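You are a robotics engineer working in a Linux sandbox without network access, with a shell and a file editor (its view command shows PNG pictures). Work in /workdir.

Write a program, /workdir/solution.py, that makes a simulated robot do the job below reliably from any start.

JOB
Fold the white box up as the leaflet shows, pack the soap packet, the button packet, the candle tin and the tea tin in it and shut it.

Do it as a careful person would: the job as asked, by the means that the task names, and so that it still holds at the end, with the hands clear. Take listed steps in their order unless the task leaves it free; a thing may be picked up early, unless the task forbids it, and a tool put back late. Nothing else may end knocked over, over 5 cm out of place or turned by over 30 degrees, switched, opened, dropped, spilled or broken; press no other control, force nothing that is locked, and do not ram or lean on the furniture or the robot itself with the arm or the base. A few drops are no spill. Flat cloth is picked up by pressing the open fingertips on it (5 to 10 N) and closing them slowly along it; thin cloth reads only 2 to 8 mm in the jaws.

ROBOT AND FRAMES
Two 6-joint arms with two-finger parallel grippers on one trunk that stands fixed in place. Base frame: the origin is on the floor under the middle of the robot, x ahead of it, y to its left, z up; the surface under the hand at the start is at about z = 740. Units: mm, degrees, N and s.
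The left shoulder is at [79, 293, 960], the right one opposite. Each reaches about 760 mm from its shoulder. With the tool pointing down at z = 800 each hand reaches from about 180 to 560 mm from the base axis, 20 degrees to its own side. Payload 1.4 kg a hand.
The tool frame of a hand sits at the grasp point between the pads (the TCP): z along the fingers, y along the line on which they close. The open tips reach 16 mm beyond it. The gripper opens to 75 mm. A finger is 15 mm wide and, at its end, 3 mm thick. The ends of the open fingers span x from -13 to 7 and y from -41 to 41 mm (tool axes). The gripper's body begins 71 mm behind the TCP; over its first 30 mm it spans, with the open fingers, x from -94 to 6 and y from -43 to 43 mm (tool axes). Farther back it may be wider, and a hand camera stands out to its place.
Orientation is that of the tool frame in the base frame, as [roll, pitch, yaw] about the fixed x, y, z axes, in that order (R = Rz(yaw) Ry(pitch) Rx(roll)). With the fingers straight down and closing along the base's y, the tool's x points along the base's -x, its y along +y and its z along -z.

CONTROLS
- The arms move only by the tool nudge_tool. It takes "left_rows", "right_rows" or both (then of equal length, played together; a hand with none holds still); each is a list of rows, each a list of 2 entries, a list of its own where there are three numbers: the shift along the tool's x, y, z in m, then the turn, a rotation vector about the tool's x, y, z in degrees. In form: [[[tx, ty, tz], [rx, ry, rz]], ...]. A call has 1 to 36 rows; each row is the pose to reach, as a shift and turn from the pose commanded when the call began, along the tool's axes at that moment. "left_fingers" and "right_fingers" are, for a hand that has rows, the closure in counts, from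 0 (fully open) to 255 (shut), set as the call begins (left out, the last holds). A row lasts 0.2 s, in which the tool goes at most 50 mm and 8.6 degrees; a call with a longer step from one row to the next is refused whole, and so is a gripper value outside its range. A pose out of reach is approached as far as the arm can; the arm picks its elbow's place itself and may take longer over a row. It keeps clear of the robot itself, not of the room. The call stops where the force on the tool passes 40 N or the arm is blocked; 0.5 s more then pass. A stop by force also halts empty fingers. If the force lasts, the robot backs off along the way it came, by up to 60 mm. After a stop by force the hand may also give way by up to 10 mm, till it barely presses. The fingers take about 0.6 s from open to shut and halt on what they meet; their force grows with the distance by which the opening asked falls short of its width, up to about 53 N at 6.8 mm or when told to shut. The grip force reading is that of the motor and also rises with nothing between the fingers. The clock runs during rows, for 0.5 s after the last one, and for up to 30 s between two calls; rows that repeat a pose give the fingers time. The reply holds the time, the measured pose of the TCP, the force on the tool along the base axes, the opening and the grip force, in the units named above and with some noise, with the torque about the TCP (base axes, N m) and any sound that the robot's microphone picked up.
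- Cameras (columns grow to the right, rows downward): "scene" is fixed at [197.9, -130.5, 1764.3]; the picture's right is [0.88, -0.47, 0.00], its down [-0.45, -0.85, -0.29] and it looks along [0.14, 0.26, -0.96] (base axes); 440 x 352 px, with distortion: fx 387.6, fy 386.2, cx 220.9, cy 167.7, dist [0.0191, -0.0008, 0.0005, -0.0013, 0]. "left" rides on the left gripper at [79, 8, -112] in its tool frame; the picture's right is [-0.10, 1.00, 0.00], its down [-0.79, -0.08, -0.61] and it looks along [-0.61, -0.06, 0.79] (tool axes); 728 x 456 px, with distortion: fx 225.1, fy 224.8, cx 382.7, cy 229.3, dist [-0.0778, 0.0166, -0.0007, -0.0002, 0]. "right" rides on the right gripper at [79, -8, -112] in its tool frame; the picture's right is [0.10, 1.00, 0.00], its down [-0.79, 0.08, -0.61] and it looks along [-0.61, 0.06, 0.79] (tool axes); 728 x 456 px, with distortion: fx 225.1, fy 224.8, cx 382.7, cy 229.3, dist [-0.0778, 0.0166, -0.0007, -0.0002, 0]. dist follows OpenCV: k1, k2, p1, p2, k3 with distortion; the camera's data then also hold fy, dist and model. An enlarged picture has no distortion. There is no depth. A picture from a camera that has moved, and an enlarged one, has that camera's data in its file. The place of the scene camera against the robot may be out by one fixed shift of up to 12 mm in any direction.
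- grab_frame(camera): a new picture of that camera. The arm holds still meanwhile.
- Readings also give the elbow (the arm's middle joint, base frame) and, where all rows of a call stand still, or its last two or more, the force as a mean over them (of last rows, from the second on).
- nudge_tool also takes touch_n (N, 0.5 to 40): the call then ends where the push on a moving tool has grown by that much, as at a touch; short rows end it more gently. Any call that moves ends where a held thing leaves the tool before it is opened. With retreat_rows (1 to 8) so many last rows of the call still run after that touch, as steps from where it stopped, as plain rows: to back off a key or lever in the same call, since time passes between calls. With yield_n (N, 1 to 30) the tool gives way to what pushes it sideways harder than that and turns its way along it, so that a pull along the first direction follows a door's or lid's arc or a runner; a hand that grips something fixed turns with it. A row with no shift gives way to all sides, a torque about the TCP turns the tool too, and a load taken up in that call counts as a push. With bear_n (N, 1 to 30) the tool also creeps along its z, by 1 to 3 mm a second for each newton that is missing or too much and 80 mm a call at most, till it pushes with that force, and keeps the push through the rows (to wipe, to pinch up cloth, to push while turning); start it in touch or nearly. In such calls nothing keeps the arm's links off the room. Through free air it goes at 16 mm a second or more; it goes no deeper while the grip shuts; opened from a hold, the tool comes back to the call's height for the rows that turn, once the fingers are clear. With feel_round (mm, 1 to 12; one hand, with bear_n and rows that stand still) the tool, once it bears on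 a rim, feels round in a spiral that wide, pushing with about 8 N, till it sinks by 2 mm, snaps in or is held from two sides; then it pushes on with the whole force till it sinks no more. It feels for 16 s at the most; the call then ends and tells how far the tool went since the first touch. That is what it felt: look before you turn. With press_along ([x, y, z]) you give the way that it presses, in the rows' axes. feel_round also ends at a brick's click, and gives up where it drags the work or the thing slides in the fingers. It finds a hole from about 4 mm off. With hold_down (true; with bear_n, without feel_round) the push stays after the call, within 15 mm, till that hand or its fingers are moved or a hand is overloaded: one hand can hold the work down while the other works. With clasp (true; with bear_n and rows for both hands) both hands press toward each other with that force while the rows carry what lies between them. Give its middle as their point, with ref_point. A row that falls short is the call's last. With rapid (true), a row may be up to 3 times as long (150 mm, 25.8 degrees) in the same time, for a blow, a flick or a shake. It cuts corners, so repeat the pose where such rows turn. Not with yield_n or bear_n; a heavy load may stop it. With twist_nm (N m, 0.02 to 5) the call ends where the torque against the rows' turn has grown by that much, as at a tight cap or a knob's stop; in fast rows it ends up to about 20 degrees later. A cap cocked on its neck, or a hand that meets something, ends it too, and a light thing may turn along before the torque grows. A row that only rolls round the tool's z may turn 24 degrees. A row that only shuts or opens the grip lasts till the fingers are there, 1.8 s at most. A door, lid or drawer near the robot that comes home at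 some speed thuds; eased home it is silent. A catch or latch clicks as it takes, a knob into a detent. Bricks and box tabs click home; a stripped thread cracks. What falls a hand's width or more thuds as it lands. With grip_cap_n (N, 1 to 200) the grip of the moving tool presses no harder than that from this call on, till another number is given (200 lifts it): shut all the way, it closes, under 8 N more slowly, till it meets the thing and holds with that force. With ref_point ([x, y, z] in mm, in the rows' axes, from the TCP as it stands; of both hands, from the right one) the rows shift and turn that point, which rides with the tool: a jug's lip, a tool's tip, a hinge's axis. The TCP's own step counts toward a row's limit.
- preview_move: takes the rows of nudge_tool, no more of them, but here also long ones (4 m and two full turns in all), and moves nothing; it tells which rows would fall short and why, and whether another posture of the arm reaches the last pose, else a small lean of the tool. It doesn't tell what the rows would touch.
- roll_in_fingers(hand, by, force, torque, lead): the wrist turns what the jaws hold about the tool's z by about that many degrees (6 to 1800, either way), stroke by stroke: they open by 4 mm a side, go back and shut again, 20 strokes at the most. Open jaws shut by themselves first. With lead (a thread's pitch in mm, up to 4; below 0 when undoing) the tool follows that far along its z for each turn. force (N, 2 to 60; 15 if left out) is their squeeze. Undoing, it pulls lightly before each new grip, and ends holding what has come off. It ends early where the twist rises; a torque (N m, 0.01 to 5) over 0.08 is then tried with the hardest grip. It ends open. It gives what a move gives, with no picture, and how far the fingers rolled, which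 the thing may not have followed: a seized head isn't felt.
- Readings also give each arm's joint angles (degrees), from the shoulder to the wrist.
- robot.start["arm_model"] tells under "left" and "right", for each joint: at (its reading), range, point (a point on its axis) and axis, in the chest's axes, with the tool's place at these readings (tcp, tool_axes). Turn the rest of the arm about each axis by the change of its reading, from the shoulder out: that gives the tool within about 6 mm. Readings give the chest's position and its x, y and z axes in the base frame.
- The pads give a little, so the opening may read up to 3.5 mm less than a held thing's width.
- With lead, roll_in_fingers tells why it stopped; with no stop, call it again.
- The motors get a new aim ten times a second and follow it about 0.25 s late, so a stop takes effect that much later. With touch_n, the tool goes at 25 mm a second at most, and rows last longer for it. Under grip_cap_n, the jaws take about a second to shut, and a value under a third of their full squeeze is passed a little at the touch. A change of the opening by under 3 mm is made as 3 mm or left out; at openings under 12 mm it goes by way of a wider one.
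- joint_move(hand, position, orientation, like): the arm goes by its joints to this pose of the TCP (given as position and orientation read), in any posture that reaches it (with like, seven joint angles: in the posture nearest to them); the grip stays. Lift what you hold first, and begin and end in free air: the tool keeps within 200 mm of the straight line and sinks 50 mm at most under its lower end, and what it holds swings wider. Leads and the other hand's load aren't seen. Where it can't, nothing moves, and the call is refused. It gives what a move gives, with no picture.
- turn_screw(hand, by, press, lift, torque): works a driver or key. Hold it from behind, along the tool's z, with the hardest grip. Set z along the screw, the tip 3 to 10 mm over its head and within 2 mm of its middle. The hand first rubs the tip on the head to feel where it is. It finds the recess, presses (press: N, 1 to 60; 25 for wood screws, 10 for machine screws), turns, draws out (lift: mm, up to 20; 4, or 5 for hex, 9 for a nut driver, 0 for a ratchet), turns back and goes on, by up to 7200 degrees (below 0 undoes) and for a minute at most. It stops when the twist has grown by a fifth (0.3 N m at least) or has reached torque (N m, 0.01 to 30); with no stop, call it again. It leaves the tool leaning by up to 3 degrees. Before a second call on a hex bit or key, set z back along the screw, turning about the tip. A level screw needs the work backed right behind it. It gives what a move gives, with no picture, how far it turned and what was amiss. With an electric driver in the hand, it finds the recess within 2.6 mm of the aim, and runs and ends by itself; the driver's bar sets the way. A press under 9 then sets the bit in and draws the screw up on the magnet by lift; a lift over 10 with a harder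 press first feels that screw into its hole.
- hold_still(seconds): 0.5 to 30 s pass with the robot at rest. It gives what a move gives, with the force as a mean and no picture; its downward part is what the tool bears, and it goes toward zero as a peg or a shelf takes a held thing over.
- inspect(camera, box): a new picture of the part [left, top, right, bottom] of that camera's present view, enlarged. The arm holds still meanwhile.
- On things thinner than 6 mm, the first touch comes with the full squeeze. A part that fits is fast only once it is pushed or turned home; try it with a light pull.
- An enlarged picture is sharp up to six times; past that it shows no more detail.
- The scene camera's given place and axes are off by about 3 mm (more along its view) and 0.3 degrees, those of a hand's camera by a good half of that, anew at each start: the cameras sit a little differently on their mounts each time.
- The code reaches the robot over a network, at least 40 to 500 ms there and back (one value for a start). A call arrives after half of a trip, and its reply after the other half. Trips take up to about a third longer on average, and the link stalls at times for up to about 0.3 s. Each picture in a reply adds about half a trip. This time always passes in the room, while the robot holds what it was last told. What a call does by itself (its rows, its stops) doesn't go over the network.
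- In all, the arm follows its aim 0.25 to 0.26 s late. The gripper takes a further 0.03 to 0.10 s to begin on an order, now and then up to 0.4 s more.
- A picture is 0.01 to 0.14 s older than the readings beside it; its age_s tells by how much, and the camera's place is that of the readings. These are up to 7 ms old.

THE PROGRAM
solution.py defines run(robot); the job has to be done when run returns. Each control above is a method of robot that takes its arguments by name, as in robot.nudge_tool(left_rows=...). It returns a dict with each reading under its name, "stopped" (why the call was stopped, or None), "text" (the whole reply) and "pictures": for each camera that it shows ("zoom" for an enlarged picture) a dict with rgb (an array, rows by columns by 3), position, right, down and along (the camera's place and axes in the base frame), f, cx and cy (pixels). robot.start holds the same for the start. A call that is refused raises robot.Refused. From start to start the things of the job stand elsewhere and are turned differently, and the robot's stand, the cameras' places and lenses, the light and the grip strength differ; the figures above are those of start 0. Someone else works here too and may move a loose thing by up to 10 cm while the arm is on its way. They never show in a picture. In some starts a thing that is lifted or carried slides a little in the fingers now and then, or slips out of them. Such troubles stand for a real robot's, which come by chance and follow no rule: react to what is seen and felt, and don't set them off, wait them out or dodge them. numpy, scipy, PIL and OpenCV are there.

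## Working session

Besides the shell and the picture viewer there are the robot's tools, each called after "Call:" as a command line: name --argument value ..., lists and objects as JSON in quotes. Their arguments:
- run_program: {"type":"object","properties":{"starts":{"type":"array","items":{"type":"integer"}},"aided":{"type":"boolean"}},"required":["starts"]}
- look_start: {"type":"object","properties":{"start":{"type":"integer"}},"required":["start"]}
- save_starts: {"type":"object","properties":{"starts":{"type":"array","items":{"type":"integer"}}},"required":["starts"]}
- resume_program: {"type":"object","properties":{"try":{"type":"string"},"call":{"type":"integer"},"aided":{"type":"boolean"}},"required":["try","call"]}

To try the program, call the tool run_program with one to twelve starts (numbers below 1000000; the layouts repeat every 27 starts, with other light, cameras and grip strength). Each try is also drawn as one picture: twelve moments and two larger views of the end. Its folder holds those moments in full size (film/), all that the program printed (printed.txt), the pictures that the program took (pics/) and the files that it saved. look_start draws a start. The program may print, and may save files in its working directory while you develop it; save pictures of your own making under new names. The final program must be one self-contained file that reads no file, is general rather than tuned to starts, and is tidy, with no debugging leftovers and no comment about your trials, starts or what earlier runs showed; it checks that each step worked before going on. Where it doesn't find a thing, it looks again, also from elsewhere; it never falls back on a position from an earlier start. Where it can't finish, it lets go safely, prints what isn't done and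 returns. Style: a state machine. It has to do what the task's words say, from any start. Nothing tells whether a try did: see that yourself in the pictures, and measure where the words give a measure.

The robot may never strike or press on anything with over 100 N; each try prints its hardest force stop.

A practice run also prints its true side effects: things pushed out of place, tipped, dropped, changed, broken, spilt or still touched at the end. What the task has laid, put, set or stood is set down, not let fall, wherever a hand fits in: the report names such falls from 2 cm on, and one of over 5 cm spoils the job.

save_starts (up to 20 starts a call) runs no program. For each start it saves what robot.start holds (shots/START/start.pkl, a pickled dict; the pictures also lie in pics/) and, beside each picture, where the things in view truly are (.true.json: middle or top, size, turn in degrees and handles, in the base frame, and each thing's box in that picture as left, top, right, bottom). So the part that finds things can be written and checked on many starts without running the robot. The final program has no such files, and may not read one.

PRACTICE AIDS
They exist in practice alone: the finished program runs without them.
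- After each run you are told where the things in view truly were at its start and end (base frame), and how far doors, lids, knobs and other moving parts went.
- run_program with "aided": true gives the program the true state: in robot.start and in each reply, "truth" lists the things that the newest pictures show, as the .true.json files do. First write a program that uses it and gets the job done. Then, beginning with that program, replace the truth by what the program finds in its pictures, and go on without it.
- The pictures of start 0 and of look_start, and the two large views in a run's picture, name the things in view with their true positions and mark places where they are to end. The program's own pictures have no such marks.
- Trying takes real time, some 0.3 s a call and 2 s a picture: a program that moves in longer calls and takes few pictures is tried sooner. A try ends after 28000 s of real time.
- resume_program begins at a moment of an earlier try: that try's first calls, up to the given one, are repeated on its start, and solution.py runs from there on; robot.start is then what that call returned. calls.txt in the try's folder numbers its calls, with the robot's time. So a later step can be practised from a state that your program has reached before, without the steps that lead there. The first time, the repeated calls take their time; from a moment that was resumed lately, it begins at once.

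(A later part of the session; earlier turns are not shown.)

```bash
cd /workdir && cat src/find.py
```

```text
# ---------------------------------------------------------------- finding things

CELL = 5.0
MAP_X, MAP_Y = np.arange(90.0, 800.0, CELL), np.arange(-620.0, 621.0, CELL)
MAP = np.stack(np.broadcast_arrays(MAP_X[:, None], MAP_Y, TABLE), -1)
MIDDLE = (np.abs(MAP[..., 0] - 420) < 150) & (np.abs(MAP[..., 1]) < 450)


def cell_of(p):
    return tuple(np.clip(np.round((np.asarray(p)[:2] - MAP[0, 0, :2]) / CELL).astype(int), 0, np.array(MAP.shape[:2]) - 1))


def paint(cells, points):
    """Mark the cells within the hull of some points."""
    corners = np.round((np.asarray(points)[:, :2] - MAP[0, 0, :2]) / CELL)[:, ::-1].astype(np.int32)
    return cv2.fillConvexPoly(cells, cv2.convexHull(corners), 1)


def footprint(box, cells=None):
    """The cells under the box."""
    cells = np.zeros(MAP.shape[:2], np.uint8) if cells is None else cells
    for name, frame in box.frames().items():
        paint(cells, apply(frame, np.c_[OUTLINES[name], np.zeros(len(OUTLINES[name]))]))
    return cells


def distance_to(cells):
    """For each cell, how far (mm) the nearest marked one is."""
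    return CELL * cv2.distanceTransform((cells == 0).astype(np.uint8), cv2.DIST_L2, 5)


def from_above(view, image):
    """An image laid out on the map; NaN where the view does not show the cell."""
    return view.sample(view.masked(cv2.GaussianBlur(image, (0, 0), 1.5)), view.project(MAP))


def table_tint(view):
    return np.nanmedian(from_above(view, view.tint)[MIDDLE], axis=0)


def find_blank(views):
    """The flat blank as each of the views shows it, even if its camera is not quite where it is thought to be."""
    cards = []
    for view in views:
        warm = from_above(view, view.warm)
        cards.append(np.nan_to_num(np.clip((warm - np.nanmedian(warm[MIDDLE])) / 0.1, 0, 1) - 0.5).astype(np.float32))
    headings, origin = np.arange(0, 360, 3), (70, 124)
    scores, cells = np.zeros((len(views), len(headings))), {}
    for k, heading in enumerate(headings):
        inside = footprint(Box(pose(MAP[origin], turn(heading * Z))))
        around = (distance_to(inside) < 28) & (inside == 0)
        shape = (inside / inside.sum() - around / around.sum()).astype(np.float32)[origin[0] - 68:origin[0] + 69,
                                                                                   origin[1] - 68:origin[1] + 69]
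        for i, card in enumerate(cards):
            match = cv2.filter2D(card, -1, shape, borderType=cv2.BORDER_CONSTANT)
            scores[i, k], cells[i, k] = match.max(), np.unravel_index(match.argmax(), match.shape)
    near = np.abs(wrap(headings - headings[scores.sum(0).argmax()])) < 10
    return [Box(pose(MAP[cells[i, k]], turn(headings[k] * Z))) for i, k in enumerate((scores * near).argmax(1))]


class Table:
    """The table's front edge, the foot of what stands behind the box, and the cells where other things lie."""

    def __init__(self, views, tints, blank, things):
        loose = footprint(blank)
        for thing in things:
            paint(loose, thing.corners())
        apart = distance_to(loose) > 22
        off, steps, weight = np.zeros(MAP.shape[:2] + (2,)), np.zeros(MAP.shape[:2]), np.full(MAP.shape[:2], 1e-9)
        for view in views:
            tint, light = from_above(view, view.tint) - tints[view.hand], from_above(view, view.light)
            step = np.abs(np.roll(light, 2, 0) - np.roll(light, -2, 0))
            steepness = (view.eye[2] - TABLE) / np.linalg.norm(MAP - view.eye, axis=-1)
            sure = np.isfinite(step) * np.clip(steepness - 0.3, 0, 1) ** 3
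            off += sure[..., None] * np.nan_to_num(tint)
            steps += sure * np.nan_to_num(np.minimum(step / 0.12, 1))
            weight += sure
        off, self.seen = cv2.GaussianBlur(off / weight[..., None], (0, 0), 0.8), weight > 1e-4
        middle = self.seen & apart & (np.abs(MAP_Y) < 380)
        edge = (steps / weight * middle).sum(1) / np.maximum(middle.sum(1), 50)
        white = (middle & (off[..., 0] - off[..., 1] > 0.07) & (np.linalg.norm(off, axis=-1) < 0.3)).sum(1) > 10
        self.back = min(MAP_X[white & (MAP_X > 540)], default=MAP_X[-1])
        self.front = max(MAP_X[(edge > 0.6) & (MAP_X < self.back - 465)], default=MAP_X[0]) - 8
        self.taken = self.seen & apart & (np.linalg.norm(off, axis=-1) > 0.15) & (MAP[..., 0] > self.front)


class Thing:
    """One of the things to pack, and where it was last seen."""

    def __init__(self, name, hue, size, is_round):
        self.name, self.hue, self.size, self.is_round = name, hue, np.array(size, float), is_round
        self.place, self.yaw, self.packed = None, 0.0, False

    @property
    def frame(self):
        return pose(self.place, turn(self.yaw * Z))

    def corners(self, frame=None):
        ring = [turn(a * Z)[:2, 0] for a in range(0, 360, 15)] if self.is_round else CUBE[::2, :2]
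        shape = np.array([[*(p * self.size[:2] / 2), z] for p in ring for z in (0, self.size[2])])
        return apply(self.frame if frame is None else frame, shape)

    def colour(self, view, tint):
        """The pixels of the thing's colour, and those of any strong colour."""
        off = view.tint - tint
        strong = (np.hypot(off[..., 0], off[..., 1]) > 0.2) & (view.light > np.median(view.light) - 1.7) & (view.hidden == 0)
        own = strong & (np.abs(wrap(np.degrees(np.arctan2(off[..., 1], off[..., 0])) - self.hue)) < 15)
        return cv2.morphologyEx(own.astype(np.uint8), cv2.MORPH_OPEN, np.ones((2, 2), np.uint8)), strong

    def shows_within(self, view, tint, points):
        """How many pixels within the hull of some points have the thing's colour."""
        pixels, hull = view.project(points), np.zeros(view.hidden.shape, np.uint8)
        if np.isfinite(pixels).all():
            cv2.fillConvexPoly(hull, cv2.convexHull(np.round(pixels).astype(np.int32)), 1)
        return int((hull & self.colour(view, tint)[0]).sum())

    def patches(self, view, tint):
        """The pixels of each patch of the thing's colour that is in full view; bands of other colours may run through it."""
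        own, strong = self.colour(view, tint)
        border = cv2.dilate(np.pad(view.hidden[1:-1, 1:-1], 1, constant_values=1), np.ones((3, 3), np.uint8)) > 0
        for band in (9, 21):
            _, labels, stats, _ = cv2.connectedComponentsWithStats(cv2.dilate(own, np.ones((band, band), np.uint8)))
            for k in np.argsort(-stats[1:, cv2.CC_STAT_AREA])[:4] + 1:
                patch = (labels == k) & strong
                if patch.sum() > 50 and (patch & border).sum() < 4:
                    yield np.argwhere(patch)[:, ::-1]

    def seek(self, view, tint):
        """Fit the thing's outline to the view: (distance from the camera, place, yaw), or None if it is not there."""
        ways = np.array([turn(a * Z)[:2, 0] for a in range(0, 360, 12)]).T

        def misfits(state):
            corners = view.project(self.corners(pose([*state[:2], TABLE], turn(state[2] * Z))))
            return np.nan_to_num((corners @ ways).max(0) - reach, nan=50)

        best = None
        for pixels in self.patches(view, tint):
            reach = np.sort(pixels @ ways, axis=0)[-2] + 1.2
            guess = view.on_level(pixels.mean(0), TABLE + 0.6 * self.size[2])
            distance = np.linalg.norm(guess - view.eye)
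            if distance > 650 or (guess - view.eye) @ view.place[:3, 2] < 0:
                continue
            for yaw in (0,) if self.is_round else (0, 60, 120):
                fit = least_squares(misfits, [*guess[:2], yaw], max_nfev=25)
                misfit = max(fit.fun.std(), 0.7 * abs(fit.fun.mean())) / (0.2 + 620 / distance)
                if misfit < 1 and (best is None or misfit < best[0]):
                    best = misfit, distance, np.array([*fit.x[:2], TABLE]), fit.x[2]
        return best and best[1:]


def things_to_pack():
    return [Thing('soap packet', 62, (62, 40, 19), False), Thing('button packet', 182, (56, 38, 18), False),
            Thing('candle tin', -9, (46, 46, 20), True), Thing('tea tin', 222, (44, 44, 20), True)]
```

View /workdir/pics/m.png

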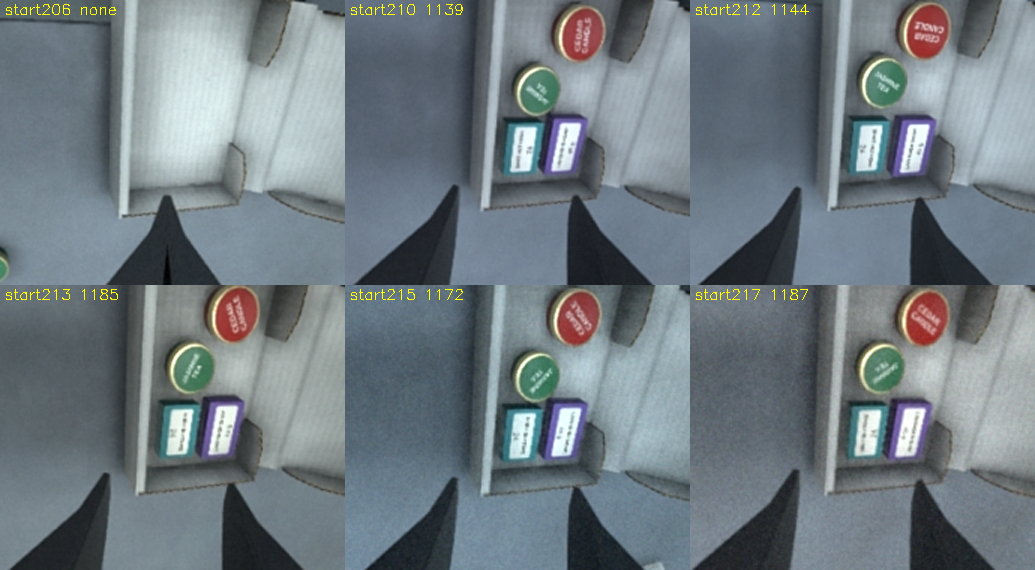

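```bash
cd /workdir && cat src/job.py
```

```text
# ---------------------------------------------------------------- the job

def both(name, angle):
    return {f'{hand} {name}': angle for hand in HANDS}


WALLED = both('side', 90) | both('front ear', 90) | both('back ear', 90)
TRAY = WALLED | {'front': 90, 'rim': 90, 'inner': 90}
SHUT = TRAY | both('wing', 92) | {'back': 88, 'lid': 89, 'flap': 90}

# The searches that find the shape of the front wall and its inner wall, be they loose or latched; and that of the lid.
FRONT = [[{'front': front, 'rim': min(bend, 50), 'inner': max(bend - 50, 0)} for front in range(0, 67, 6) for bend in range(0, 127, 6)],
         span({'front': (0, 66)}), span({'inner': (-6, 78)}), [{}, TRAY], [both('front ear', angle) for angle in range(58, 91, 4)]]
LID = [span({'back': (24, 90), 'lid': (0, 66), 'flap': (60, 60)}, 6) + span({'back': (82, 88), 'lid': (72, 90), 'flap': (90, 90)}, 6),
       span({'lid': (0, 92)}), span({'back': (24, 92)}), span({'flap': (45, 96)})]

# For each place that the box is worked on: where the hands come low there (u from and to, v to both sides),
# and how the box is folded when it leaves.
STATIONS = {'walls': ((-135, 135, 178), WALLED), 'front': ((-262, -170, 45), TRAY),
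            'wings': ((140, 240, 180), TRAY | both('wing', 90)), 'lid': ((240, 325, 45), SHUT)}
SPOTS = {'soap packet': (27, -50), 'button packet': (-20, -50), 'candle tin': (17, 58), 'tea tin': (-12, 10)}
TRAY_ROOM = CUBE * [62, 92, 12] + [3, 0, 14]


def route(box, goal, back):
    """Places of the box on its way to a goal, turning about its middle and staying short of x = back."""
    middle, shape = pose(56 * X), apply(inverse(box.place), box.edges())
    d = difference(goal @ middle, box.place @ middle)
    steps = int(max(np.linalg.norm(d[:3]) / 25, abs(d[5]) / 7.5, 1)) + 1
    places = [blend(box.place @ middle, goal @ middle, (k + 1) / steps) @ inverse(middle) for k in range(steps)]
    return [box.place] + [pose(-max(apply(place, shape)[:, 0].max() - back, 0) * X) @ place for place in places]


class Job:
    """The state machine. Each state looks at what is there, does the next piece of its step, and names the next state."""

    STEPS = {'survey': 'find the flat box', 'sides': 'fold the sides up', 'ears': 'fold the ears in',
             'front': 'fold the front wall and roll the inner wall in', 'tabs': 'press the tabs home',
             'wings': "fold the lid's wings", 'flap': "fold the lid's flap", 'lid': 'raise the lid',
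             'pack': 'pack the things', 'shut': 'shut the box'}

    def __init__(self, robot):
        self.rig = Rig(robot)
        self.scene = Scene(self.rig)
        self.hands, self.porter = Hands(self.rig, self.scene.tracker), Porter(self.scene)
        self.state, self.tries, self.troubles = 'survey', Counter(), Counter()

    @property
    def box(self):
        return self.scene.box

    def run(self):
        while self.state != 'done':
            try:
                self.state = getattr(self, self.state)()
            except Failure as failure:
                print(f'Trouble while trying to {self.STEPS[self.state]}: {failure}')
                self.troubles[self.state] += 1
                self.back_off()
                if isinstance(failure, Exhausted) or self.troubles[self.state] > 8:
                    steps = list(self.STEPS)
                    print('Not done:', '; '.join(self.STEPS[step] for step in steps[steps.index(self.state):]))
                    return
        print('The box is folded, packed and shut.')

    def attempt(self, what, limit, *choices):
        """Count a try at something, note what it may do to the creases, and give the number of earlier tries."""
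        if self.tries[what] >= limit:
            raise Exhausted(f'could not {what} in {limit} tries')
        self.tries[what] += 1
        self.scene.choices = list(choices)
        return self.tries[what] - 1

    def back_off(self):
        """Stop pushing, set down what is carried, draw both hands out of the work, and make their commands known again."""
        for step in (lambda: self.rig.move({hand: arm.place for hand, arm in self.rig.arms.items()}), self.porter.give_back,
                     lambda: self.hands.withdraw('right'), lambda: self.hands.withdraw('left'), self.rig.settle):
            try:
                step()
            except Failure as failure:
                print('Trouble while backing off:', failure)

    # ---- where the box is worked on

    def station(self, name):
        front, back = self.scene.table.front, self.scene.table.back
        x, y, heading = {'walls': (np.clip(back - 298, 292, max(front + 90, 340)), 0, 0), 'front': (max(front + 75, 335), 0, 90),
                         'wings': (max(front + 5, 248), 0, 0), 'lid': (max(front + 70, 325), -60, 90)}[name]
        return pose([x, y, TABLE], turn(heading * Z))

    def work_area(self, name):
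        """The cells that the box and the hands will sweep, from the way to this station on."""
        box, cells, names = self.box, footprint(self.box), list(STATIONS)
        for name in names[names.index(name):]:
            (near, far, wide), folds = STATIONS[name]
            for place in route(box, self.station(name), self.scene.table.back - 6):
                footprint(Box(place, box.angles), cells)
            box = Box(self.station(name), folds)
            paint(cells, apply(box.place, [(u, v, 0) for u in (near, far) for v in (-wide, wide)]))
        return cells > 0

    def ready_at(self, name, u):
        """Look at the box. If a thing is in the way or the box is not at its station, see to that and give False."""
        self.scene.look(u)
        busy = self.work_area(name)
        room = distance_to(busy)
        for thing in self.scene.things:
            if thing.place is None:
                self.scene.locate(thing)
            if not thing.packed and min(room[cell_of(p)] for p in thing.corners()) < 10 and self.tries[f'move the {thing.name}'] < 4:
                self.attempt(f'move the {thing.name}', 4)
                self.porter.put_aside(thing, busy)
                return False
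        places = route(self.box, self.station(name), self.scene.table.back - 6)
        off = difference(places[-1], self.box.place)
        flat = min(self.box.angles[hand + ' side'] for hand in HANDS) < 60
        shift, spin = (18, 9) if flat else (26, 13) if name == 'walls' else (16, 6)
        if np.linalg.norm(off[:2]) < shift and abs(off[5]) < spin and not (name == 'walls' and self.box.place[0, 3] < 284):
            return True
        self.attempt(f'bring the box to where its {name} can be folded', 16)
        if flat:
            stages = np.ceil(abs(off[5]) / 46 + 0.01)
            self.hands.drag(places[:1 + int(np.ceil((len(places) - 1) / stages))])
        else:
            hand, grip, count = self.hands.wall_to_grip(places)
            self.scene.park(OTHER[hand])
            self.hands.shift(hand, grip, places[:count])
        return False

    def fold_panel(self, hand, name, holder, pry, fold):
        """Start a panel's crease if it lies flat, or else hold the box down and fold the panel over."""
        angle = self.box.angles[name]
        if angle < 3.5:
            self.attempt(f'start the crease of the {name}', 6, span({name: (0, 45)}, 1.5))
            self.hands.pry(hand, name, **pry)
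        else:
            again = self.attempt(f'fold the {name}', 5, span({name: (0, 110)}))
            self.scene.park(hand)
            self.hands.hold(*holder)
            self.hands.fold(hand, name, **fold | {'goal': fold['goal'] + 3 * again})
            self.hands.lift_off(OTHER[hand])

    # ---- the states

    def survey(self):
        self.scene.survey()
        return 'sides'

    def sides(self):
        if not self.ready_at('walls', 20):
            return 'sides'
        for hand, s in SIDE.items():
            if self.box.angles[hand + ' side'] < 72:
                self.fold_panel(hand, hand + ' side', (self.hands.upright(OTHER[hand], 20), (0, -s * 25, 2), 14),
                                dict(goal=24, press=22, squeeze=14), dict(goal=140, radius=39, wait=8))
                return 'sides'
        return 'ears'

    def ears(self):
        """The front ears are left short of square, so that they lie against the front wall when its inner wall comes over them."""
        if not self.ready_at('walls', 20):
            return 'ears'
        now = self.box.angles
        for (hand, s), (ear, enough) in product(SIDE.items(), (('back', 84), ('front', 62))):
            name = f'{hand} {ear} ear'
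            if now[name] < enough:
                standing = [span({other: (54, 105)}) for other in WALLED if other != name and now[other] > 54]
                again = self.attempt(f'fold the {name}', 5, *standing, span({name: (0, 114)}))
                if ear == 'back':
                    self.hands.hold(self.hands.upright(OTHER[hand], 25, 6), (-10, -s * 20, 2), 14)
                    self.hands.fold_back_ear(hand, name, 156 + 2 * min(again, 2), 3 + 2 * again)
                else:
                    self.hands.hold(self.hands.upright(OTHER[hand], 30), (26, -s * 2, 2), 14)
                    self.hands.fold_front_ear(hand, name, 134 + 3 * min(again, 2))
                self.hands.lift_off(OTHER[hand])
                return 'ears'
        return 'front'

    def front(self):
        if not self.ready_at('front', -40):
            return 'front'
        now = self.box.angles
        if now['front'] > 78:
            return 'tabs'
        self.rig.heard = ''
        if now['front'] < 25 or now['rim'] < 15:
            self.attempt('raise the front wall', 4, *FRONT)
            self.hands.raise_front()
        else:
            self.attempt('roll the inner wall in', 7, *FRONT)
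            self.hands.roll_inner_wall()
        return 'front'

    def tabs(self):
        self.scene.look(-40)
        if self.box.angles['front'] <= 78:
            return 'front'
        if self.tries['press the tabs home'] and self.rig.heard.count('click') >= 2:
            self.scene.tracker.fix({name: angle for name, angle in TRAY.items() if 'back' not in name})
            return 'wings'
        again = self.attempt('press the tabs home', 6, *FRONT)
        self.scene.park('left')
        self.hands.press_rim((0, -45, 45)[again % 3], 22 + again / 2)
        return 'tabs'

    def wings(self):
        if not self.ready_at('wings', 130):
            return 'wings'
        for hand, s in SIDE.items():
            if self.box.angles[hand + ' wing'] < 87:
                self.fold_panel(hand, hand + ' wing', (self.hands.upright(OTHER[hand], 22, -12), (185, -s * 10, 2), 16),
                                dict(goal=29, press=22, squeeze=14, slide=4 * s), dict(goal=159, radius=32, wait=6, slide=4 * s))
                return 'wings'
        return 'flap'

    def flap(self):
        if not self.ready_at('lid', 150):
            return 'flap'
        if self.box.angles['flap'] > 44:
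            return 'lid'
        self.fold_panel('left', 'flap', (self.hands.upright('right', 27), (185, 0, 2), 20),
                        dict(goal=29, press=24, squeeze=15), dict(goal=106, radius=32, wait=0))
        return 'flap'

    def lid(self):
        self.scene.look(80)
        if self.box.angles['back'] > 22:
            return 'pack'
        self.attempt('raise the lid', 4, span({'back': (0, 66), 'lid': (0, 60)}, 6), span({'back': (0, 66)}), span({'lid': (0, 60)}))
        self.hands.raise_lid()
        return 'lid'

    def pack(self):
        if not self.ready_at('lid', 40):
            return 'pack'
        for thing in self.scene.things:
            thing.packed = max(self.scene.shown([thing], apply(self.box.place, TRAY_ROOM))) > 30
            if not thing.packed:
                self.attempt(f'pack the {thing.name}', 7)
                self.pack_one(thing)
                return 'pack'
        return 'shut'

    def free_spot(self, thing):
        """The thing's own spot in the tray or, if another has got there, the spot that is least covered."""
        def covered(spot):
            top = CUBE * [thing.size[1] / 2 + 4, thing.size[0] / 2, 0] + [*spot, 22]
            return min(self.scene.shown([other for other in self.scene.things if other is not thing], apply(self.box.place, top)))

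        spot = SPOTS[thing.name]
        if covered(spot) > 20:
            spot = min(product((-20, -5, 10, 25, 40), range(-50, 56, 15)), key=covered)
        return self.box.point(*spot, CARD)

    def pack_one(self, thing):
        spot = self.free_spot(thing)
        self.scene.locate(thing)
        hand = 'left' if thing.place[1] > 0 else 'right'
        grip = next(self.porter.grips(thing, hand, True), None)
        if grip is None:
            self.porter.put_aside(thing, self.work_area('lid'))
            return
        self.porter.pick(thing, hand, grip)
        self.porter.put(pose(spot, turn((turn_of(self.box.place)[2] - 90 + self.porter.yaws(thing, grip)[0]) * Z)))
        thing.packed = True

    def shut(self):
        self.scene.look()
        now = self.box.angles
        presses = self.tries['press the lid down']
        if presses and now['lid'] + now['back'] > 175 - 2 * presses:
            self.scene.park(*HANDS)
            return 'done'
        if now['lid'] > 68 and now['back'] > 72:
            self.attempt('press the lid down', 4, *LID)
            self.scene.park('left')
            self.hands.press_lid()
        else:
            self.attempt('shut the box', 5, *LID)
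            self.hands.shut()
        return 'shut'


def run(robot):
    Job(robot).run()
```

```bash
cd /workdir && cat src/view.py; cat runs/076_start206/printed.txt; ls runs/076_start206 runs/076_start206/pics | head -150; cat tools/t_seek.py
```

```text
# ---------------------------------------------------------------- pictures

class View:
    """A picture with the pose of its camera (x right, y down, z along the view).

    The card is warmer in colour than the table, in light and shade alike, and its cut edges are warmer still.
    """

    def __init__(self, picture):
        axes = np.array([picture['right'], picture['down'], picture['along']]).T
        self.told = pose(picture['position'], Rotation.from_matrix(axes).as_matrix())
        self.place = self.told.copy()
        self.focal = np.array([picture['f'], picture.get('fy', picture['f'])])
        self.centre = np.array([picture['cx'], picture['cy']])
        self.dist = np.array(picture.get('dist', np.zeros(5)), float)
        self.rgb = picture['rgb']
        level = np.log(cv2.GaussianBlur(self.rgb.astype(np.float32), (0, 0), 0.8) + 6.0)
        self.light = level.mean(2)
        self.tint = level[..., [0, 2]] - level[..., 1:2]
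        self.warm = level[..., 0] - level[..., 2]
        self.hidden = np.zeros(self.light.shape, np.uint8)
        self.smoothed, self.card = {}, None

    @property
    def eye(self):
        return self.place[:3, 3]

    def project(self, points):
        """Pixels of points; NaN for those behind the camera or far outside its view."""
        c = apply(inverse(self.place), points)
        z = np.where(c[..., 2] > 5.0, c[..., 2], np.nan)
        x, y = c[..., 0] / z, c[..., 1] / z
        r2 = x * x + y * y
        r2 = np.where(r2 < 9.0, r2, np.nan)
        k1, k2, p1, p2, k3 = self.dist
        radial = 1 + r2 * (k1 + r2 * (k2 + r2 * k3))
        bent = np.stack([x * radial + 2 * p1 * x * y + p2 * (r2 + 2 * x * x),
                         y * radial + p1 * (r2 + 2 * y * y) + 2 * p2 * x * y], -1)
        return bent * self.focal + self.centre - 0.5

    def on_level(self, pixel, height):
        """The point at a height that a pixel shows."""
        K = np.array([[self.focal[0], 0, self.centre[0] - 0.5], [0, self.focal[1], self.centre[1] - 0.5], [0, 0, 1]])
        criteria = (cv2.TERM_CRITERIA_COUNT, 25, 0)
        flat = cv2.undistortPointsIter(np.array([[pixel]], float), K, self.dist, None, None, criteria)[0, 0]
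        ray = self.place[:3, :3] @ [*flat, 1.0]
        return self.eye + ray * (height - self.eye[2]) / ray[2]

    def sample(self, image, pixels, outside=np.nan):
        pixels = np.nan_to_num(pixels, nan=-99.0).astype(np.float32)
        return cv2.remap(image, pixels[..., 0], pixels[..., 1], cv2.INTER_LINEAR, borderValue=(outside,) * 4)

    def masked(self, image):
        return np.where(self.hidden.reshape(image.shape[:2] + (1,) * (image.ndim - 2)), np.float32('nan'), image)

    def hide(self, tool, parts, margin):
        """Leave out the pixels that a hand covers, with a margin in mm."""
        for part in parts:
            middle = part.mean(0)
            corners = apply(tool, part + margin * np.sign(part - middle))
            t = np.linspace(0, 1, 5)[:, None, None, None]
            pixels = self.project((corners[:, None] * t + corners[None] * (1 - t)).reshape(-1, 3))
            pixels = pixels[np.isfinite(pixels[:, 0])]
            if len(pixels) > 2:
                cv2.fillConvexPoly(self.hidden, cv2.convexHull(np.round(pixels).astype(np.int32)), 1)

    def cover(self, box, without, table):
        """How many more of the pixels that the box covers are of the card's colour than of the table's (warm: table)."""
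        if self.card is None:
            self.card = np.nan_to_num(self.masked(np.clip((self.warm - table) / 0.06 - 1, -1, 1)))
        covered = np.zeros(self.hidden.shape, np.uint8)
        pixels = self.project(box.edges())
        for name in set(PANELS) - set(without):
            own = pixels[(EDGE_PANEL == name) & np.isfinite(pixels[:, 0])]
            if len(own) > 2:
                cv2.fillConvexPoly(covered, cv2.convexHull(np.round(own).astype(np.int32)), 1)
        return self.card[covered > 0].sum()

    def edge_strength(self, pixels, normals, cut, blur):
        """How much the pixels look like the card's outline, or like a cut edge: about 1 or more if they do."""
        if blur not in self.smoothed:
            self.smoothed[blur] = [self.masked(cv2.GaussianBlur(image, (0, 0), blur))
                                   for image in (self.warm, self.warm + 0.3 * self.light)]
        warm, card = self.smoothed[blur]
        near, far = normals * (0.8 + 1.3 * blur), normals * (2.5 + 2.0 * blur)
        step = self.sample(card, pixels - near) - self.sample(card, pixels + near)
        ridge = self.sample(warm, pixels) - np.maximum(self.sample(warm, pixels - far), self.sample(warm, pixels + far))
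        return np.where(cut, ridge * (9.0 + 3.0 * blur), step * 11.0)


class Edges:
    """The samples of the box's edges that a view should show: outlines against the table, and cut edges that face it."""

    def __init__(self, box, view, without=()):
        R, middle = np.array(list(box.frames().values()))[EDGE_INDEX, :3, :3], box.edges()
        out = np.einsum('nij,nj->ni', R[:, :, :2], EDGE_OUT)
        to_eye = view.eye - middle
        distance = np.linalg.norm(to_eye, axis=1)
        width = CARD * np.einsum('ni,ni->n', out, to_eye) * view.focal[0] / distance ** 2
        cut = (EDGE_CREASE == '') & (width > 0.9)
        depth = CARD / 2 * (1 + ~cut * np.sign(np.einsum('ni,ni->n', R[:, :, 2], to_eye)))
        points = middle + R[:, :, 2] * (depth - CARD / 2)[:, None]
        along = np.cross(R[:, :, 2], out)
        across = np.cross(along, to_eye)
        across *= (np.sign(np.einsum('ni,ni->n', across, out)) / np.linalg.norm(across, axis=1))[:, None]
        pixels = view.project(points)
        bent = np.array([abs(box.angles[name]) > 35 if name else True for name in EDGE_CREASE])
        k = np.flatnonzero(bent & ~np.isin(EDGE_PANEL, without) & (view.sample(view.hidden, pixels[None], 1)[0] == 0))
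        behind = (box.hits(view.eye, points[k] + 2.0 * across[k]) - 1) * distance[k]
        before = (box.hits(view.eye, points[k] - 0.8 * across[k]) - 1) * distance[k]
        k = k[np.where(cut[k], behind > 5.0, np.isinf(behind)) & (before > -9.0)]
        self.index, self.depth, self.points, self.pixels, self.cut = k, depth[k], points[k], pixels[k], cut[k]
        self.tangents = view.project(points[k] + along[k]) - self.pixels
        normals = self.tangents[:, ::-1] * [1, -1] / (np.linalg.norm(self.tangents, axis=1)[:, None] + 1e-9)
        outward = np.einsum('ni,ni->n', normals, view.project(points[k] + across[k]) - self.pixels)
        self.normals = normals * np.sign(outward)[:, None]
        self.view = view

    def scores(self, motions, blur, every=1):
        """How well the edges lie on those of the picture after each of the motions."""
        if not len(self.index):
            return np.zeros(len(motions))
        points = self.points[::every] @ motions[:, :3, :3].transpose(0, 2, 1) + motions[:, None, :3, 3]
        strength = self.view.edge_strength(self.view.project(points), self.normals[::every], self.cut[::every], blur)
        return np.nansum(np.clip(strength, 0, 1) - 0.35, axis=1)

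    def match(self, reach):
        """Look across each edge, up to reach pixels, for where the picture has it."""
        steps = np.arange(-reach - 0.5, reach + 0.6, 0.5)
        self.found, self.expected = np.zeros((2, len(self.index)), bool)
        self.seen = self.pixels
        if not len(self.index):
            return self
        lines = self.pixels + steps[:, None, None] * self.normals
        strength = np.mean([self.view.edge_strength(lines + t * self.tangents, self.normals, self.cut, 0.6)
                            for t in (-1.3, 0.0, 1.3)], axis=0)
        before, here, after = strength[:-2], strength[1:-1], strength[2:]
        merit = np.where((here >= before) & (here > after), np.minimum(here, 2.0), 0.0)
        best = (merit * (1 - 0.5 * (steps[1:-1, None] / (reach + 1)) ** 2)).argmax(0), np.arange(len(self.index))
        a, b, c = before[best], here[best], after[best]
        offset = steps[1:-1][best[0]] + 0.25 * (a - c) / np.minimum(a - 2 * b + c, -1e-6)
        self.expected = np.isfinite(strength[len(steps) // 2 - 2:len(steps) // 2 + 3]).all(0)
        self.found = self.expected & (merit[best] > 0.45)
        self.seen = self.pixels + offset[:, None] * self.normals
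        return self

    def errors(self, box):
        """For each edge sample found: its place, how far (pixels) the model lies from it, and that error's gradient."""
        index = self.index[self.found]
        frames = np.array(list(box.frames().values()))[EDGE_INDEX[index]]
        points = np.einsum('nij,nj->ni', frames[:, :3, :3], np.c_[EDGE_POINT[index], self.depth[self.found]])
        points += frames[:, :3, 3]
        pixels = self.view.project(points + np.r_[np.zeros((1, 3)), 0.1 * np.eye(3)][:, None])
        errors = np.nan_to_num(np.einsum('kni,ni->kn', pixels - self.seen[self.found], self.normals[self.found]))
        return points, errors[0], (errors[1:] - errors[0]).T / 0.1
Trouble while trying to fold the sides up: the candle tin is no longer under the hand
Trouble while trying to pack the things: stopped in row 17 (left hand): the held thing left the tool; the commanded pose is now the measured one
Trouble while trying to pack the things: the soap packet is no longer under the hand
Trouble while trying to pack the things: the soap packet is no longer under the hand
Trouble while trying to pack the things: the soap packet is no longer under the hand
Trouble while trying to pack the things: the soap packet is no longer under the hand
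Trouble while trying to pack the things: the soap packet is no longer under the hand
Trouble while trying to pack the things: the soap packet is no longer under the hand
Trouble while trying to pack the things: the soap packet is no longer under the hand
Trouble while trying to pack the things: the soap packet is no longer under the hand
Not done: pack the things; shut the box
runs/076_start206:
calls.txt
film
film.png
pics
printed.txt
solution.py

runs/076_start206/pics:
000_left.json
000_left.png
000_right.json
000_right.png
000_scene.json
000_scene.png
004_left.json
004_left.png
005_right.json
005_right.png
008_left.json
008_left.png
009_right.json
009_right.png
013_left.json
013_left.png
014_right.json
014_right.png
017_left.json
017_left.png
018_right.json
018_right.png
022_left.json
022_left.png
023_right.json
023_right.png
026_left.json
026_left.png
027_right.json
027_right.png
031_left.json
031_left.png
032_right.json
032_right.png
036_left.json
036_left.png
037_right.json
037_right.png
043_left.json
043_left.png
046_left.json
046_left.png
050_left.json
050_left.png
075_left.json
075_left.png
076_right.json
076_right.png
082_left.json
082_left.png
085_left.json
085_left.png
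098_left.json
098_left.png
099_right.json
099_right.png
1013_left.json
1013_left.png
1014_right.json
1014_right.png
1019_left.json
1019_left.png
1022_left.json
1022_left.png
1025_left.json
1025_left.png
1037_left.json
1037_left.png
1038_right.json
1038_right.png
1043_left.json
1043_left.png
1046_left.json
1046_left.png
1049_left.json
1049_left.png
105_left.json
105_left.png
1060_left.json
1060_left.png
1061_right.json
1061_right.png
1066_left.json
1066_left.png
1069_left.json
1069_left.png
1072_left.json
1072_left.png
1084_left.json
1084_left.png
1085_right.json
1085_right.png
108_left.json
108_left.png
1090_left.json
1090_left.png
1095_left.json
1095_left.png
1098_left.json
1098_left.png
1101_left.json
1101_left.png
1112_left.json
1112_left.png
1113_right.json
1113_right.png
1118_left.json
1118_left.png
1123_left.json
1123_left.png
1126_left.json
1126_left.png
1129_left.json
1129_left.png
112_left.json
112_left.png
1140_left.json
1140_left.png
1141_right.json
1141_right.png
1147_left.json
1147_left.png
1152_left.json
1152_left.png
1155_left.json
1155_left.png
1158_left.json
1158_left.png
1169_left.json
1169_left.png
1170_right.json
1170_right.png
1175_left.json
1175_left.png
1180_left.json
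1180_left.png
1183_left.json
1183_left.png
1186_left.json
1186_left.png
1197_left.json
# t_seek.py seek.pkl ... : what each thing's search gives, and the pictures
exec(open('/workdir/tools/dev.py').read())
ims=[]
for f in sys.argv[1:]:
    V,things,tints,T=load(open(f,'rb').read()); v=V[0]; T={t['name']:t for t in T or []}
    im=bright(v.rgb); cs,_=cv2.findContours(v.hidden,cv2.RETR_LIST,cv2.CHAIN_APPROX_NONE); cv2.drawContours(im,cs,-1,(0,200,200),1)
    for t in things:
        if t.name in T and not t.packed:
            r=t.seek(v,tints[v.hand]); print(f[-18:],t.name,'was',t.place,'now',r and (round(r[0]),r[1],round(r[2])),'true',T[t.name]['centre'],T[t.name]['yaw'])
            if t.place is not None:
                px=v.project(t.corners())
                if np.isfinite(px).all(): cv2.polylines(im,[cv2.convexHull(px.round().astype(np.int32))],True,(0,0,255),1)
    ims.append(im[100:,180:580])
sheet(ims,3)
```

```bash
cd /workdir && cat src/track.py | sed -n 1,80p; cat tools/dev.py; cat tools/build.py; cat runs/076_start206/pics/1186_left.json; sed -n '1175,1192p' runs/076_start206/calls.txt | cut -c1-220
```

```text
# ---------------------------------------------------------------- following the box

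ANCESTORS = np.array([[crease in lineage(name) for crease in CREASES] for name in PANELS])


class Tracker:
    """Fits the box, the arms' errors and the cameras' mounts to pictures, and keeps how sure each of them is.

    The state's parts: the box's shift and turn, its creases, and each arm's joint offsets, camera mount and base.
    """
    PLACE, FOLDS = slice(0, 6), slice(6, 20)
    JOINTS = {'left': slice(20, 26), 'right': slice(26, 32)}
    MOUNT = {'left': slice(32, 38), 'right': slice(38, 44)}
    BASE = {'left': slice(44, 50), 'right': slice(50, 56)}
    SIZE = 56
    PLAY = np.array([0.05, 0.05, 0.05, 0.1, 0.1, 0.1])    # degrees of backlash, anew in every picture

    def __init__(self, rig):
        self.rig, self.box, self.tints = rig, None, {}      # tints: the table's colour in each camera
        self.mounts = {hand: np.eye(4) for hand in HANDS}
        mount, joints, base = [1.3, 1.3, 1.3, 0.15, 0.15, 0.15], [1, 1, 1.5, 2.5, 2.5, 2.5], [8, 4, 3, 0.6, 0.8, 0.01]
        self.spread = np.diag(np.r_[40, 40, 0.3, 0.01, 0.01, 10, np.full(len(CREASES), 0.01), joints, joints,
                                    mount, mount, base, base] ** 2)
        self.fixed = set()                                  # creases that are locked in place

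    def doubt(self, shift, spin, folds):
        """The box may have slid or turned, and its creases may have moved, by about so much."""
        self.spread[[0, 1, 5], [0, 1, 5]] += np.array([shift, shift, spin]) ** 2
        for name, degrees in folds.items():
            k = self.FOLDS.start + CREASES.index(name)
            self.spread[k, k] += degrees ** 2

    def fix(self, angles):
        """Some creases are locked at these angles from now on."""
        self.box, self.fixed = self.box.folded(angles), self.fixed | set(angles)
        for name in angles:
            k = self.FOLDS.start + CREASES.index(name)
            self.spread[k, :] = self.spread[:, k] = 0.0
            self.spread[k, k] = 0.5

    def view(self, hand, picture):
        """The picture that a hand's camera has just taken, with the arms masked out."""
        view, own = View(picture), self.rig.arms[hand]
        view.hand, view.q, view.on_hand = hand, own.q + own.slack, inverse(own.reading) @ view.told
        self.seat(view)
        view.hide(own.place, gripper_parts(own.gap), 2.5)
        other = self.rig.arms[OTHER[hand]]
        view.hide(other.place, gripper_parts(other.gap) + bracket_parts(), 5.0)
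        joints = other.true_chain(other.q)[1]
        for a, b in ((1, 2), (2, 3), (3, 4)):
            for p in np.linspace(joints[a], joints[b], 6):
                view.hide(pose(p), [42.0 * CUBE], 0.0)
        return view

    def seat(self, view, play=0.0):
        """Give a view its camera's true pose."""
        tool, view.joints, view.axes = self.rig.arms[view.hand].true_chain(view.q + play)
        view.place = tool @ view.on_hand @ self.mounts[view.hand]

    def save(self):
        return self.box, self.spread.copy(), dict(self.mounts), [(arm.offsets, arm.base) for arm in self.rig.arms.values()]

    def restore(self, saved):
        self.box, self.spread, self.mounts = saved[0], saved[1].copy(), dict(saved[2])
        for arm, errors in zip(self.rig.arms.values(), saved[3]):
            arm.offsets, arm.base = errors

    def step(self, d):
        angles = {name: self.box.angles[name] + change for name, change in zip(CREASES, d[self.FOLDS])}
        self.box = Box(moved(self.box.place, d[self.PLACE]), angles)
        for hand, arm in self.rig.arms.items():
            arm.offsets = arm.offsets + d[self.JOINTS[hand]]
            shift, spin = d[self.BASE[hand]].reshape(2, 3)
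            arm.base = pose(shift) @ about(arm.points[0], spin) @ arm.base
            self.mounts[hand] = self.mounts[hand] @ moved(np.eye(4), d[self.MOUNT[hand]])

    def slopes(self, edges):
        """The edges' errors, and how they change with the state and with the joints' play."""
import sys,pickle,glob,json,os
_src=''.join(open(f'/workdir/src/{n}.py').read() for n in os.environ.get('MODS','geom model view arm track find fold scene job devrig').split())
exec(compile(_src,'lib','exec'))
np.set_printoptions(precision=1,suppress=True,linewidth=170)
def read_pose(r,h): return pose(r[h+'_position'],Rotation.from_euler('xyz',r[h+'_orientation'],degrees=True).as_matrix())
def bright(rgb):
    im=rgb[...,::-1].astype(np.float32); return np.ascontiguousarray(np.clip(255*(im/np.percentile(im,99.5))**0.9,0,255).astype(np.uint8))
def overlay(view,box,sc=1.0,crop=None):
    im=cv2.resize(bright(view.rgb),None,fx=sc,fy=sc,interpolation=cv2.INTER_CUBIC)
    cs,_=cv2.findContours(cv2.resize(view.hidden,None,fx=sc,fy=sc),cv2.RETR_LIST,cv2.CHAIN_APPROX_NONE); cv2.drawContours(im,cs,-1,(0,200,200),1)
    e=Edges(box,view).match(2)
    for p,c,f in zip(e.pixels,e.cut,e.found):
        if np.isfinite(p[0]): cv2.circle(im,tuple(np.round(((p+0.5)*sc-0.5)*16).astype(int).tolist()),16,(0,0,255) if not f else (255,0,0) if c else (0,160,0),-1,cv2.LINE_AA,4)
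    if crop:
        c=(np.nanmean(view.project(box.edges()),0)*sc).astype(int); c=np.clip(c-np.array(crop)//2,0,np.array(im.shape[1::-1])-crop); im=im[c[1]:c[1]+crop[1],c[0]:c[0]+crop[0]]
    return im
def merged(truths):
    t={}
    for T in truths: t|=true_angles(T or [])
    return t
def sheet(ims,cols,fn='/workdir/pics/m.png'):
    h=max(i.shape[0] for i in ims); w=max(i.shape[1] for i in ims)
    out=np.zeros((h*((len(ims)+cols-1)//cols),w*cols,3),np.uint8)
    for k,i in enumerate(ims): out[k//cols*h:k//cols*h+i.shape[0],k%cols*w:k%cols*w+i.shape[1]]=i
    cv2.imwrite(fn,out)
def true_box(truth):
    b=[t for t in truth if t['name']=='white box'][0]
    return Box(pose([*b['centre'][:2],740],turn([0,0,b['yaw']+90])))
# build.py [dev] [until=STATE] [mark=FILE] [troubles=N]
import sys,base64
o=dict(a.partition('=')[::2] for a in sys.argv[1:])
rd=lambda n: open(f'/workdir/src/{n}.py').read()
s=''.join(rd(n) for n in 'geom model view arm track find fold scene job'.split())
if o:
    s+=rd('devrig')+rd('devrun')+f"UNTIL={o.get('until')!r}\nTROUBLES={int(o.get('troubles',99))}\nBLOB={base64.b64encode(open(o['mark'],'rb').read()).decode() if 'mark' in o else None!r}\n"
open('/workdir/solution.py','w').write(s); compile(s,'solution.py','exec'); print(len(s.splitlines()),'lines')
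{"position": [340.2, 188.5, 898.8], "right": [-0.9873, 0.1133, -0.1112], "down": [0.0818, 0.9633, 0.2555], "along": [0.136, 0.2431, -0.9604], "f": 225.1, "cx": 382.7, "cy": 229.3, "fy": 224.8, "dist": [-0.0778, 0.0166, -0.0007, -0.0002, 0], "model": "radial", "age_s": 0.034}
```

```bash
cd /workdir && cat src/arm.py; sed -n 1,200p src/model.py | grep -n "def gripper_parts" -A 32
```

```text
# ---------------------------------------------------------------- the arms

TIP = np.array([1.5, 0.0, 16.0])        # between the fingers' ends
NEAREST = 190.0                         # the least x, as it is read, at which the fingers keep clear of the robot's body


class Failure(Exception):
    """Something went wrong that another try may mend."""


class Exhausted(Failure):
    """Something was tried as often as makes sense."""


def first(options):
    """The first of the ways that are within reach."""
    for option in options:
        return option
    raise Failure('that is out of reach')


class Arm(Kinematics):
    """One arm: what it reads, what it was told, and where its hand truly is."""

    BACKLASH = np.array([0.11, 0.0, 0.0, 0.05, 0.05, 0.03])
    STIFFNESS = np.radians([72.0, 72.0, 72.0, 10.5, 10.5, 7.0])     # N m for a degree

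    def __init__(self, start, hand):
        super().__init__(start, hand)
        self.hand = hand
        self.offsets = np.zeros(6)          # degrees between the motors' readings and the links
        self.base = np.eye(4)               # how the arm's base stands against its model
        self.slack = np.zeros(6)            # where each link lies in its backlash
        self.take(start)
        self.told, self.told_q, self.home = self.reading, self.q, self.q
        self.strain = np.zeros(6)           # degrees of the command that only serve to push

    def take(self, reply):
        angles = reply[self.hand + '_orientation']
        self.reading = pose(reply[self.hand + '_position'], Rotation.from_euler('xyz', angles, degrees=True).as_matrix())
        self.q = self.solve(self.reading, np.array(reply[self.hand + '_joint angles'])[self.used])[0]
        self.joint_angles = list(reply[self.hand + '_joint angles'])
        self.gap = reply[self.hand + '_finger_gap']

    def sag(self, q):
        """Degrees that the joints give under the hand's weight."""
        T, points, axes = self.chain(q)
        lever = (apply(T, [-44, 0, -95]) - points) / 1000
        return np.einsum('ni,ni->n', axes, np.cross(lever, -10.0 * Z)) * [0, 0, 0.1, 0.45, 0.35, 0]

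    def true_chain(self, q):
        """Like chain, for the motors' angles q, with all that is known of the arm's errors."""
        T, points, axes = self.chain(q + self.offsets + self.sag(q))
        return self.base @ T, apply(self.base, points), axes @ self.base[:3, :3].T

    @property
    def place(self):
        """Where the hand truly is."""
        return self.true_chain(self.q + self.slack)[0]

    @property
    def aim(self):
        """Where the hand would truly be if it had followed its command."""
        return self.true_chain(self.told_q - self.strain)[0]

    def strain_for(self, q, force, tip):
        """How far the command must lie beyond q for a point of the tool to push with a force."""
        T, points, axes = self.true_chain(q)
        return np.einsum('ni,ni->n', axes, np.cross((apply(T, tip) - points) / 1000, force)) / self.STIFFNESS

    def push(self, tip=TIP):
        """The force with which a point of the tool pushes, from how far the joints lag behind their command."""
        slopes = np.array([self.strain_for(self.q, axis, tip) for axis in np.eye(3)]).T
        return np.linalg.lstsq(slopes, self.told_q - self.q, rcond=None)[0]

    def motors_for(self, goal, near):
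        """The motors' angles that truly put the hand at goal, and the room left to the joints' ends."""
        links, room = self.solve(inverse(self.base) @ goal, near + self.offsets)
        q = links - self.offsets - self.sag(links)
        return q, min((q - self.low).min(), (self.high - q).min()) if room > -90 else room

    def clearance(self, q):
        """How far (mm) the open hand and the wrist stay off the robot's own body."""
        T, points, _ = self.chain(q)
        hand = [([79, 0, -112], 42), ([-94, 0, -70], 50)]
        hand += [([x, y, z], size) for x, z, size in ((-15, -45, 42), (0, 5, 24)) for y in (-36, 36)]
        parts = [(apply(T, p), size) for p, size in hand] + [(points[4], 68), (points[3], 85)]
        return min(np.hypot(max(p[0] - 150, 0), max(p[2] - 840, 0)) - size for p, size in parts)

    def reaches(self, path):
        """Whether the hand gets to each of these poses with room to spare."""
        q = self.home
        for goal in path:
            q, room = self.motors_for(goal, q)
            if room < 7 or self.clearance(q) < 5 or self.motors_for(pose(0.025 * (goal[:3, 3] - self.points[1])) @ goal, q)[1] < 0:
                return False
        return True

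    def played(self, rows):
        """The arm has been told these motor angles."""
        for q, self.strain in rows:
            self.slack = np.clip(self.slack - 0.3 * (q + self.strain - self.told_q), -self.BACKLASH, self.BACKLASH)
            self.told_q = q + self.strain
        self.told = self.chain(self.told_q)[0]


class Rig:
    """Both arms. Paths are true poses of the hands in the base frame."""

    def __init__(self, robot):
        self.robot = robot
        self.arms = {hand: Arm(robot.start, hand) for hand in HANDS}
        self.heard = ''

    def call(self, control, **arguments):
        try:
            reply = getattr(self.robot, control)(**arguments)
        except self.robot.Refused as refusal:
            raise Failure(f'{control} was refused: {refusal}')
        self.heard += reply.get('heard') or ''
        if control not in ('preview_move', 'grab_frame'):
            for arm in self.arms.values():
                arm.take(reply)
        return reply

    def plan(self, paths, speed, spin, pushes):
        """Motor angles and strain for each row along the paths, which are played side by side, leg for leg."""
        legs = max(len(path) for path in paths.values())
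        paths = {hand: [self.arms[hand].aim] + path + path[-1:] * (legs - len(path)) for hand, path in paths.items()}
        strains = {}
        for hand, path in paths.items():
            arm, (forces, tip) = self.arms[hand], pushes.get(hand, (np.zeros(3), TIP))
            q, strains[hand] = arm.told_q - arm.strain, [arm.strain]
            for goal, force in zip(path[1:], np.broadcast_to(forces, (legs, 3))):
                q = arm.motors_for(goal, q)[0] if force.any() else q
                strains[hand].append(arm.strain_for(q, force, tip))
        clock = [0.0]
        for leg in range(legs):
            time = 0.01
            for hand, path in paths.items():
                d, more = difference(path[leg + 1], path[leg]), np.abs(strains[hand][leg + 1] - strains[hand][leg]).max()
                time = max(time, np.linalg.norm(d[:3]) / speed + more / 25.0, np.linalg.norm(d[3:]) / spin + more / 10.0)
            clock.append(clock[-1] + time / 0.2)
            if clock[-1] - clock[-2] > 0.7:
                clock[-1] = np.ceil(clock[-1])
        rows = {hand: [(self.arms[hand].told_q - self.arms[hand].strain, None)] for hand in paths}
        for t in np.minimum(np.arange(1, np.ceil(clock[-1]) + 1), clock[-1]):
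            leg = min(np.searchsorted(clock, t) - 1, legs - 1)
            part = (t - clock[leg]) / (clock[leg + 1] - clock[leg])
            for hand, path in paths.items():
                goal = blend(path[leg], path[leg + 1], part)
                q, room = self.arms[hand].motors_for(goal, rows[hand][-1][0])
                if room < 1.5:
                    raise Failure(f'the {hand} hand cannot reach {goal[:3, 3].round()}')
                rows[hand].append((q, (1 - part) * strains[hand][leg] + part * strains[hand][leg + 1]))
        return {hand: qs[1:] for hand, qs in rows.items()}

    def move(self, paths, speed=150.0, spin=38.0, gaps=None, dwell=0, pushes=None, **options):
        """Move the hands through their poses, at so many mm and degrees a second.

        gaps: the openings (mm) to set at the beginning. dwell: rows to stand still at the end.
        pushes: for a hand, the force to push with (or one for each pose) and the point of the tool that pushes.
        """
        paths = {hand: path if isinstance(path, list) else [path] for hand, path in paths.items()}
        for hand, gap in (gaps or {}).items():
            paths.setdefault(hand, [self.arms[hand].aim])
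            options[hand + '_fingers'] = int(round(np.clip(255 * (1 - gap / 75), 0, 255)))
        rows = {hand: qs + qs[-1:] * dwell for hand, qs in self.plan(paths, speed, spin, pushes or {}).items()}
        for begin in range(0, len(next(iter(rows.values()))), 36):
            part = {}
            for hand, qs in rows.items():
                arm = self.arms[hand]
                steps = [inverse(arm.told) @ arm.chain(q + strain)[0] for q, strain in qs[begin:begin + 36]]
                part[hand + '_rows'] = [[(T[:3, 3] / 1000).tolist(), turn_of(T).tolist()] for T in steps]
            preview = self.call('preview_move', **part)['text']
            if 'fall short' in preview:
                raise Failure(preview)
            reply = self.call('nudge_tool', **part, **options)
            if reply['stopped'] or 'out of reach' in reply['text']:
                for arm in self.arms.values():
                    arm.played([(arm.q, np.zeros(6))])
                raise Failure(reply['stopped'] or 'a hand fell short of its goal')
            for hand, qs in rows.items():
                self.arms[hand].played(qs[begin:begin + 36])

    def grip(self, hand, gap, force=200.0):
        """Set the fingers of a hand that stands free, and give the opening that they come to."""
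        self.move({}, gaps={hand: gap}, dwell=3 if force > 15 else 7, grip_cap_n=force)
        return self.jaws(hand) if gap == 0 else self.arms[hand].gap

    def jaws(self, hand):
        """Wait till the fingers of a hand have come to rest, and give their opening."""
        arm = self.arms[hand]
        for _ in range(6):
            before = arm.gap
            self.wait(0.5)
            if abs(arm.gap - before) < 0.7:
                break
        return arm.gap

    def wait(self, seconds):
        self.call('hold_still', seconds=float(seconds))

    def picture(self, hand):
        return self.call('grab_frame', camera=hand)['pictures'][hand]

    def settle(self):
        """After a stop the commanded poses are only roughly known: command, in free air, those that are read."""
        for hand, arm in self.arms.items():
            T, q = arm.reading, arm.q
            angles = Rotation.from_matrix(T[:3, :3]).as_euler('xyz', degrees=True)
            self.call('joint_move', hand=hand, position=T[:3, 3].tolist(), orientation=angles.tolist(), like=arm.joint_angles)
            arm.played([(q, np.zeros(6))])
138:def gripper_parts(gap):
139-    """Convex parts of a hand (corners, tool frame)."""
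140-    parts = []
141-    for s in (1, -1):
142-        rings = [[(x, s * (gap / 2 + y), z) for x in (7, back) for y in (0, thick)] for z, back, thick in FINGER_SLICES]
143-        parts += [np.array(a + b, float) for a, b in zip(rings, rings[1:])]
144-    for xs, ys, zs in (((-94, 8), (-46, 46), (-90, -60)), ((-82, -14), (-31, 31), (-150, -90))):
145-        parts.append(np.array([(x, y, z) for x in xs for y in ys for z in zs], float))
146-    return parts
147-
148-
149-def bracket_parts():
150-    """The camera on its stalk, and the wrist's motors."""
151-    return [np.array([(x, y, z) for x in xs for y in ys for z in zs], float)
152-            for xs, ys, zs in (((-20, 75), (-13, 13), (-125, -113)), ((70, 102), (-20, 20), (-136, -104)),
153-                               ((-110, 22), (-66, 66), (-215, -135)))]
```

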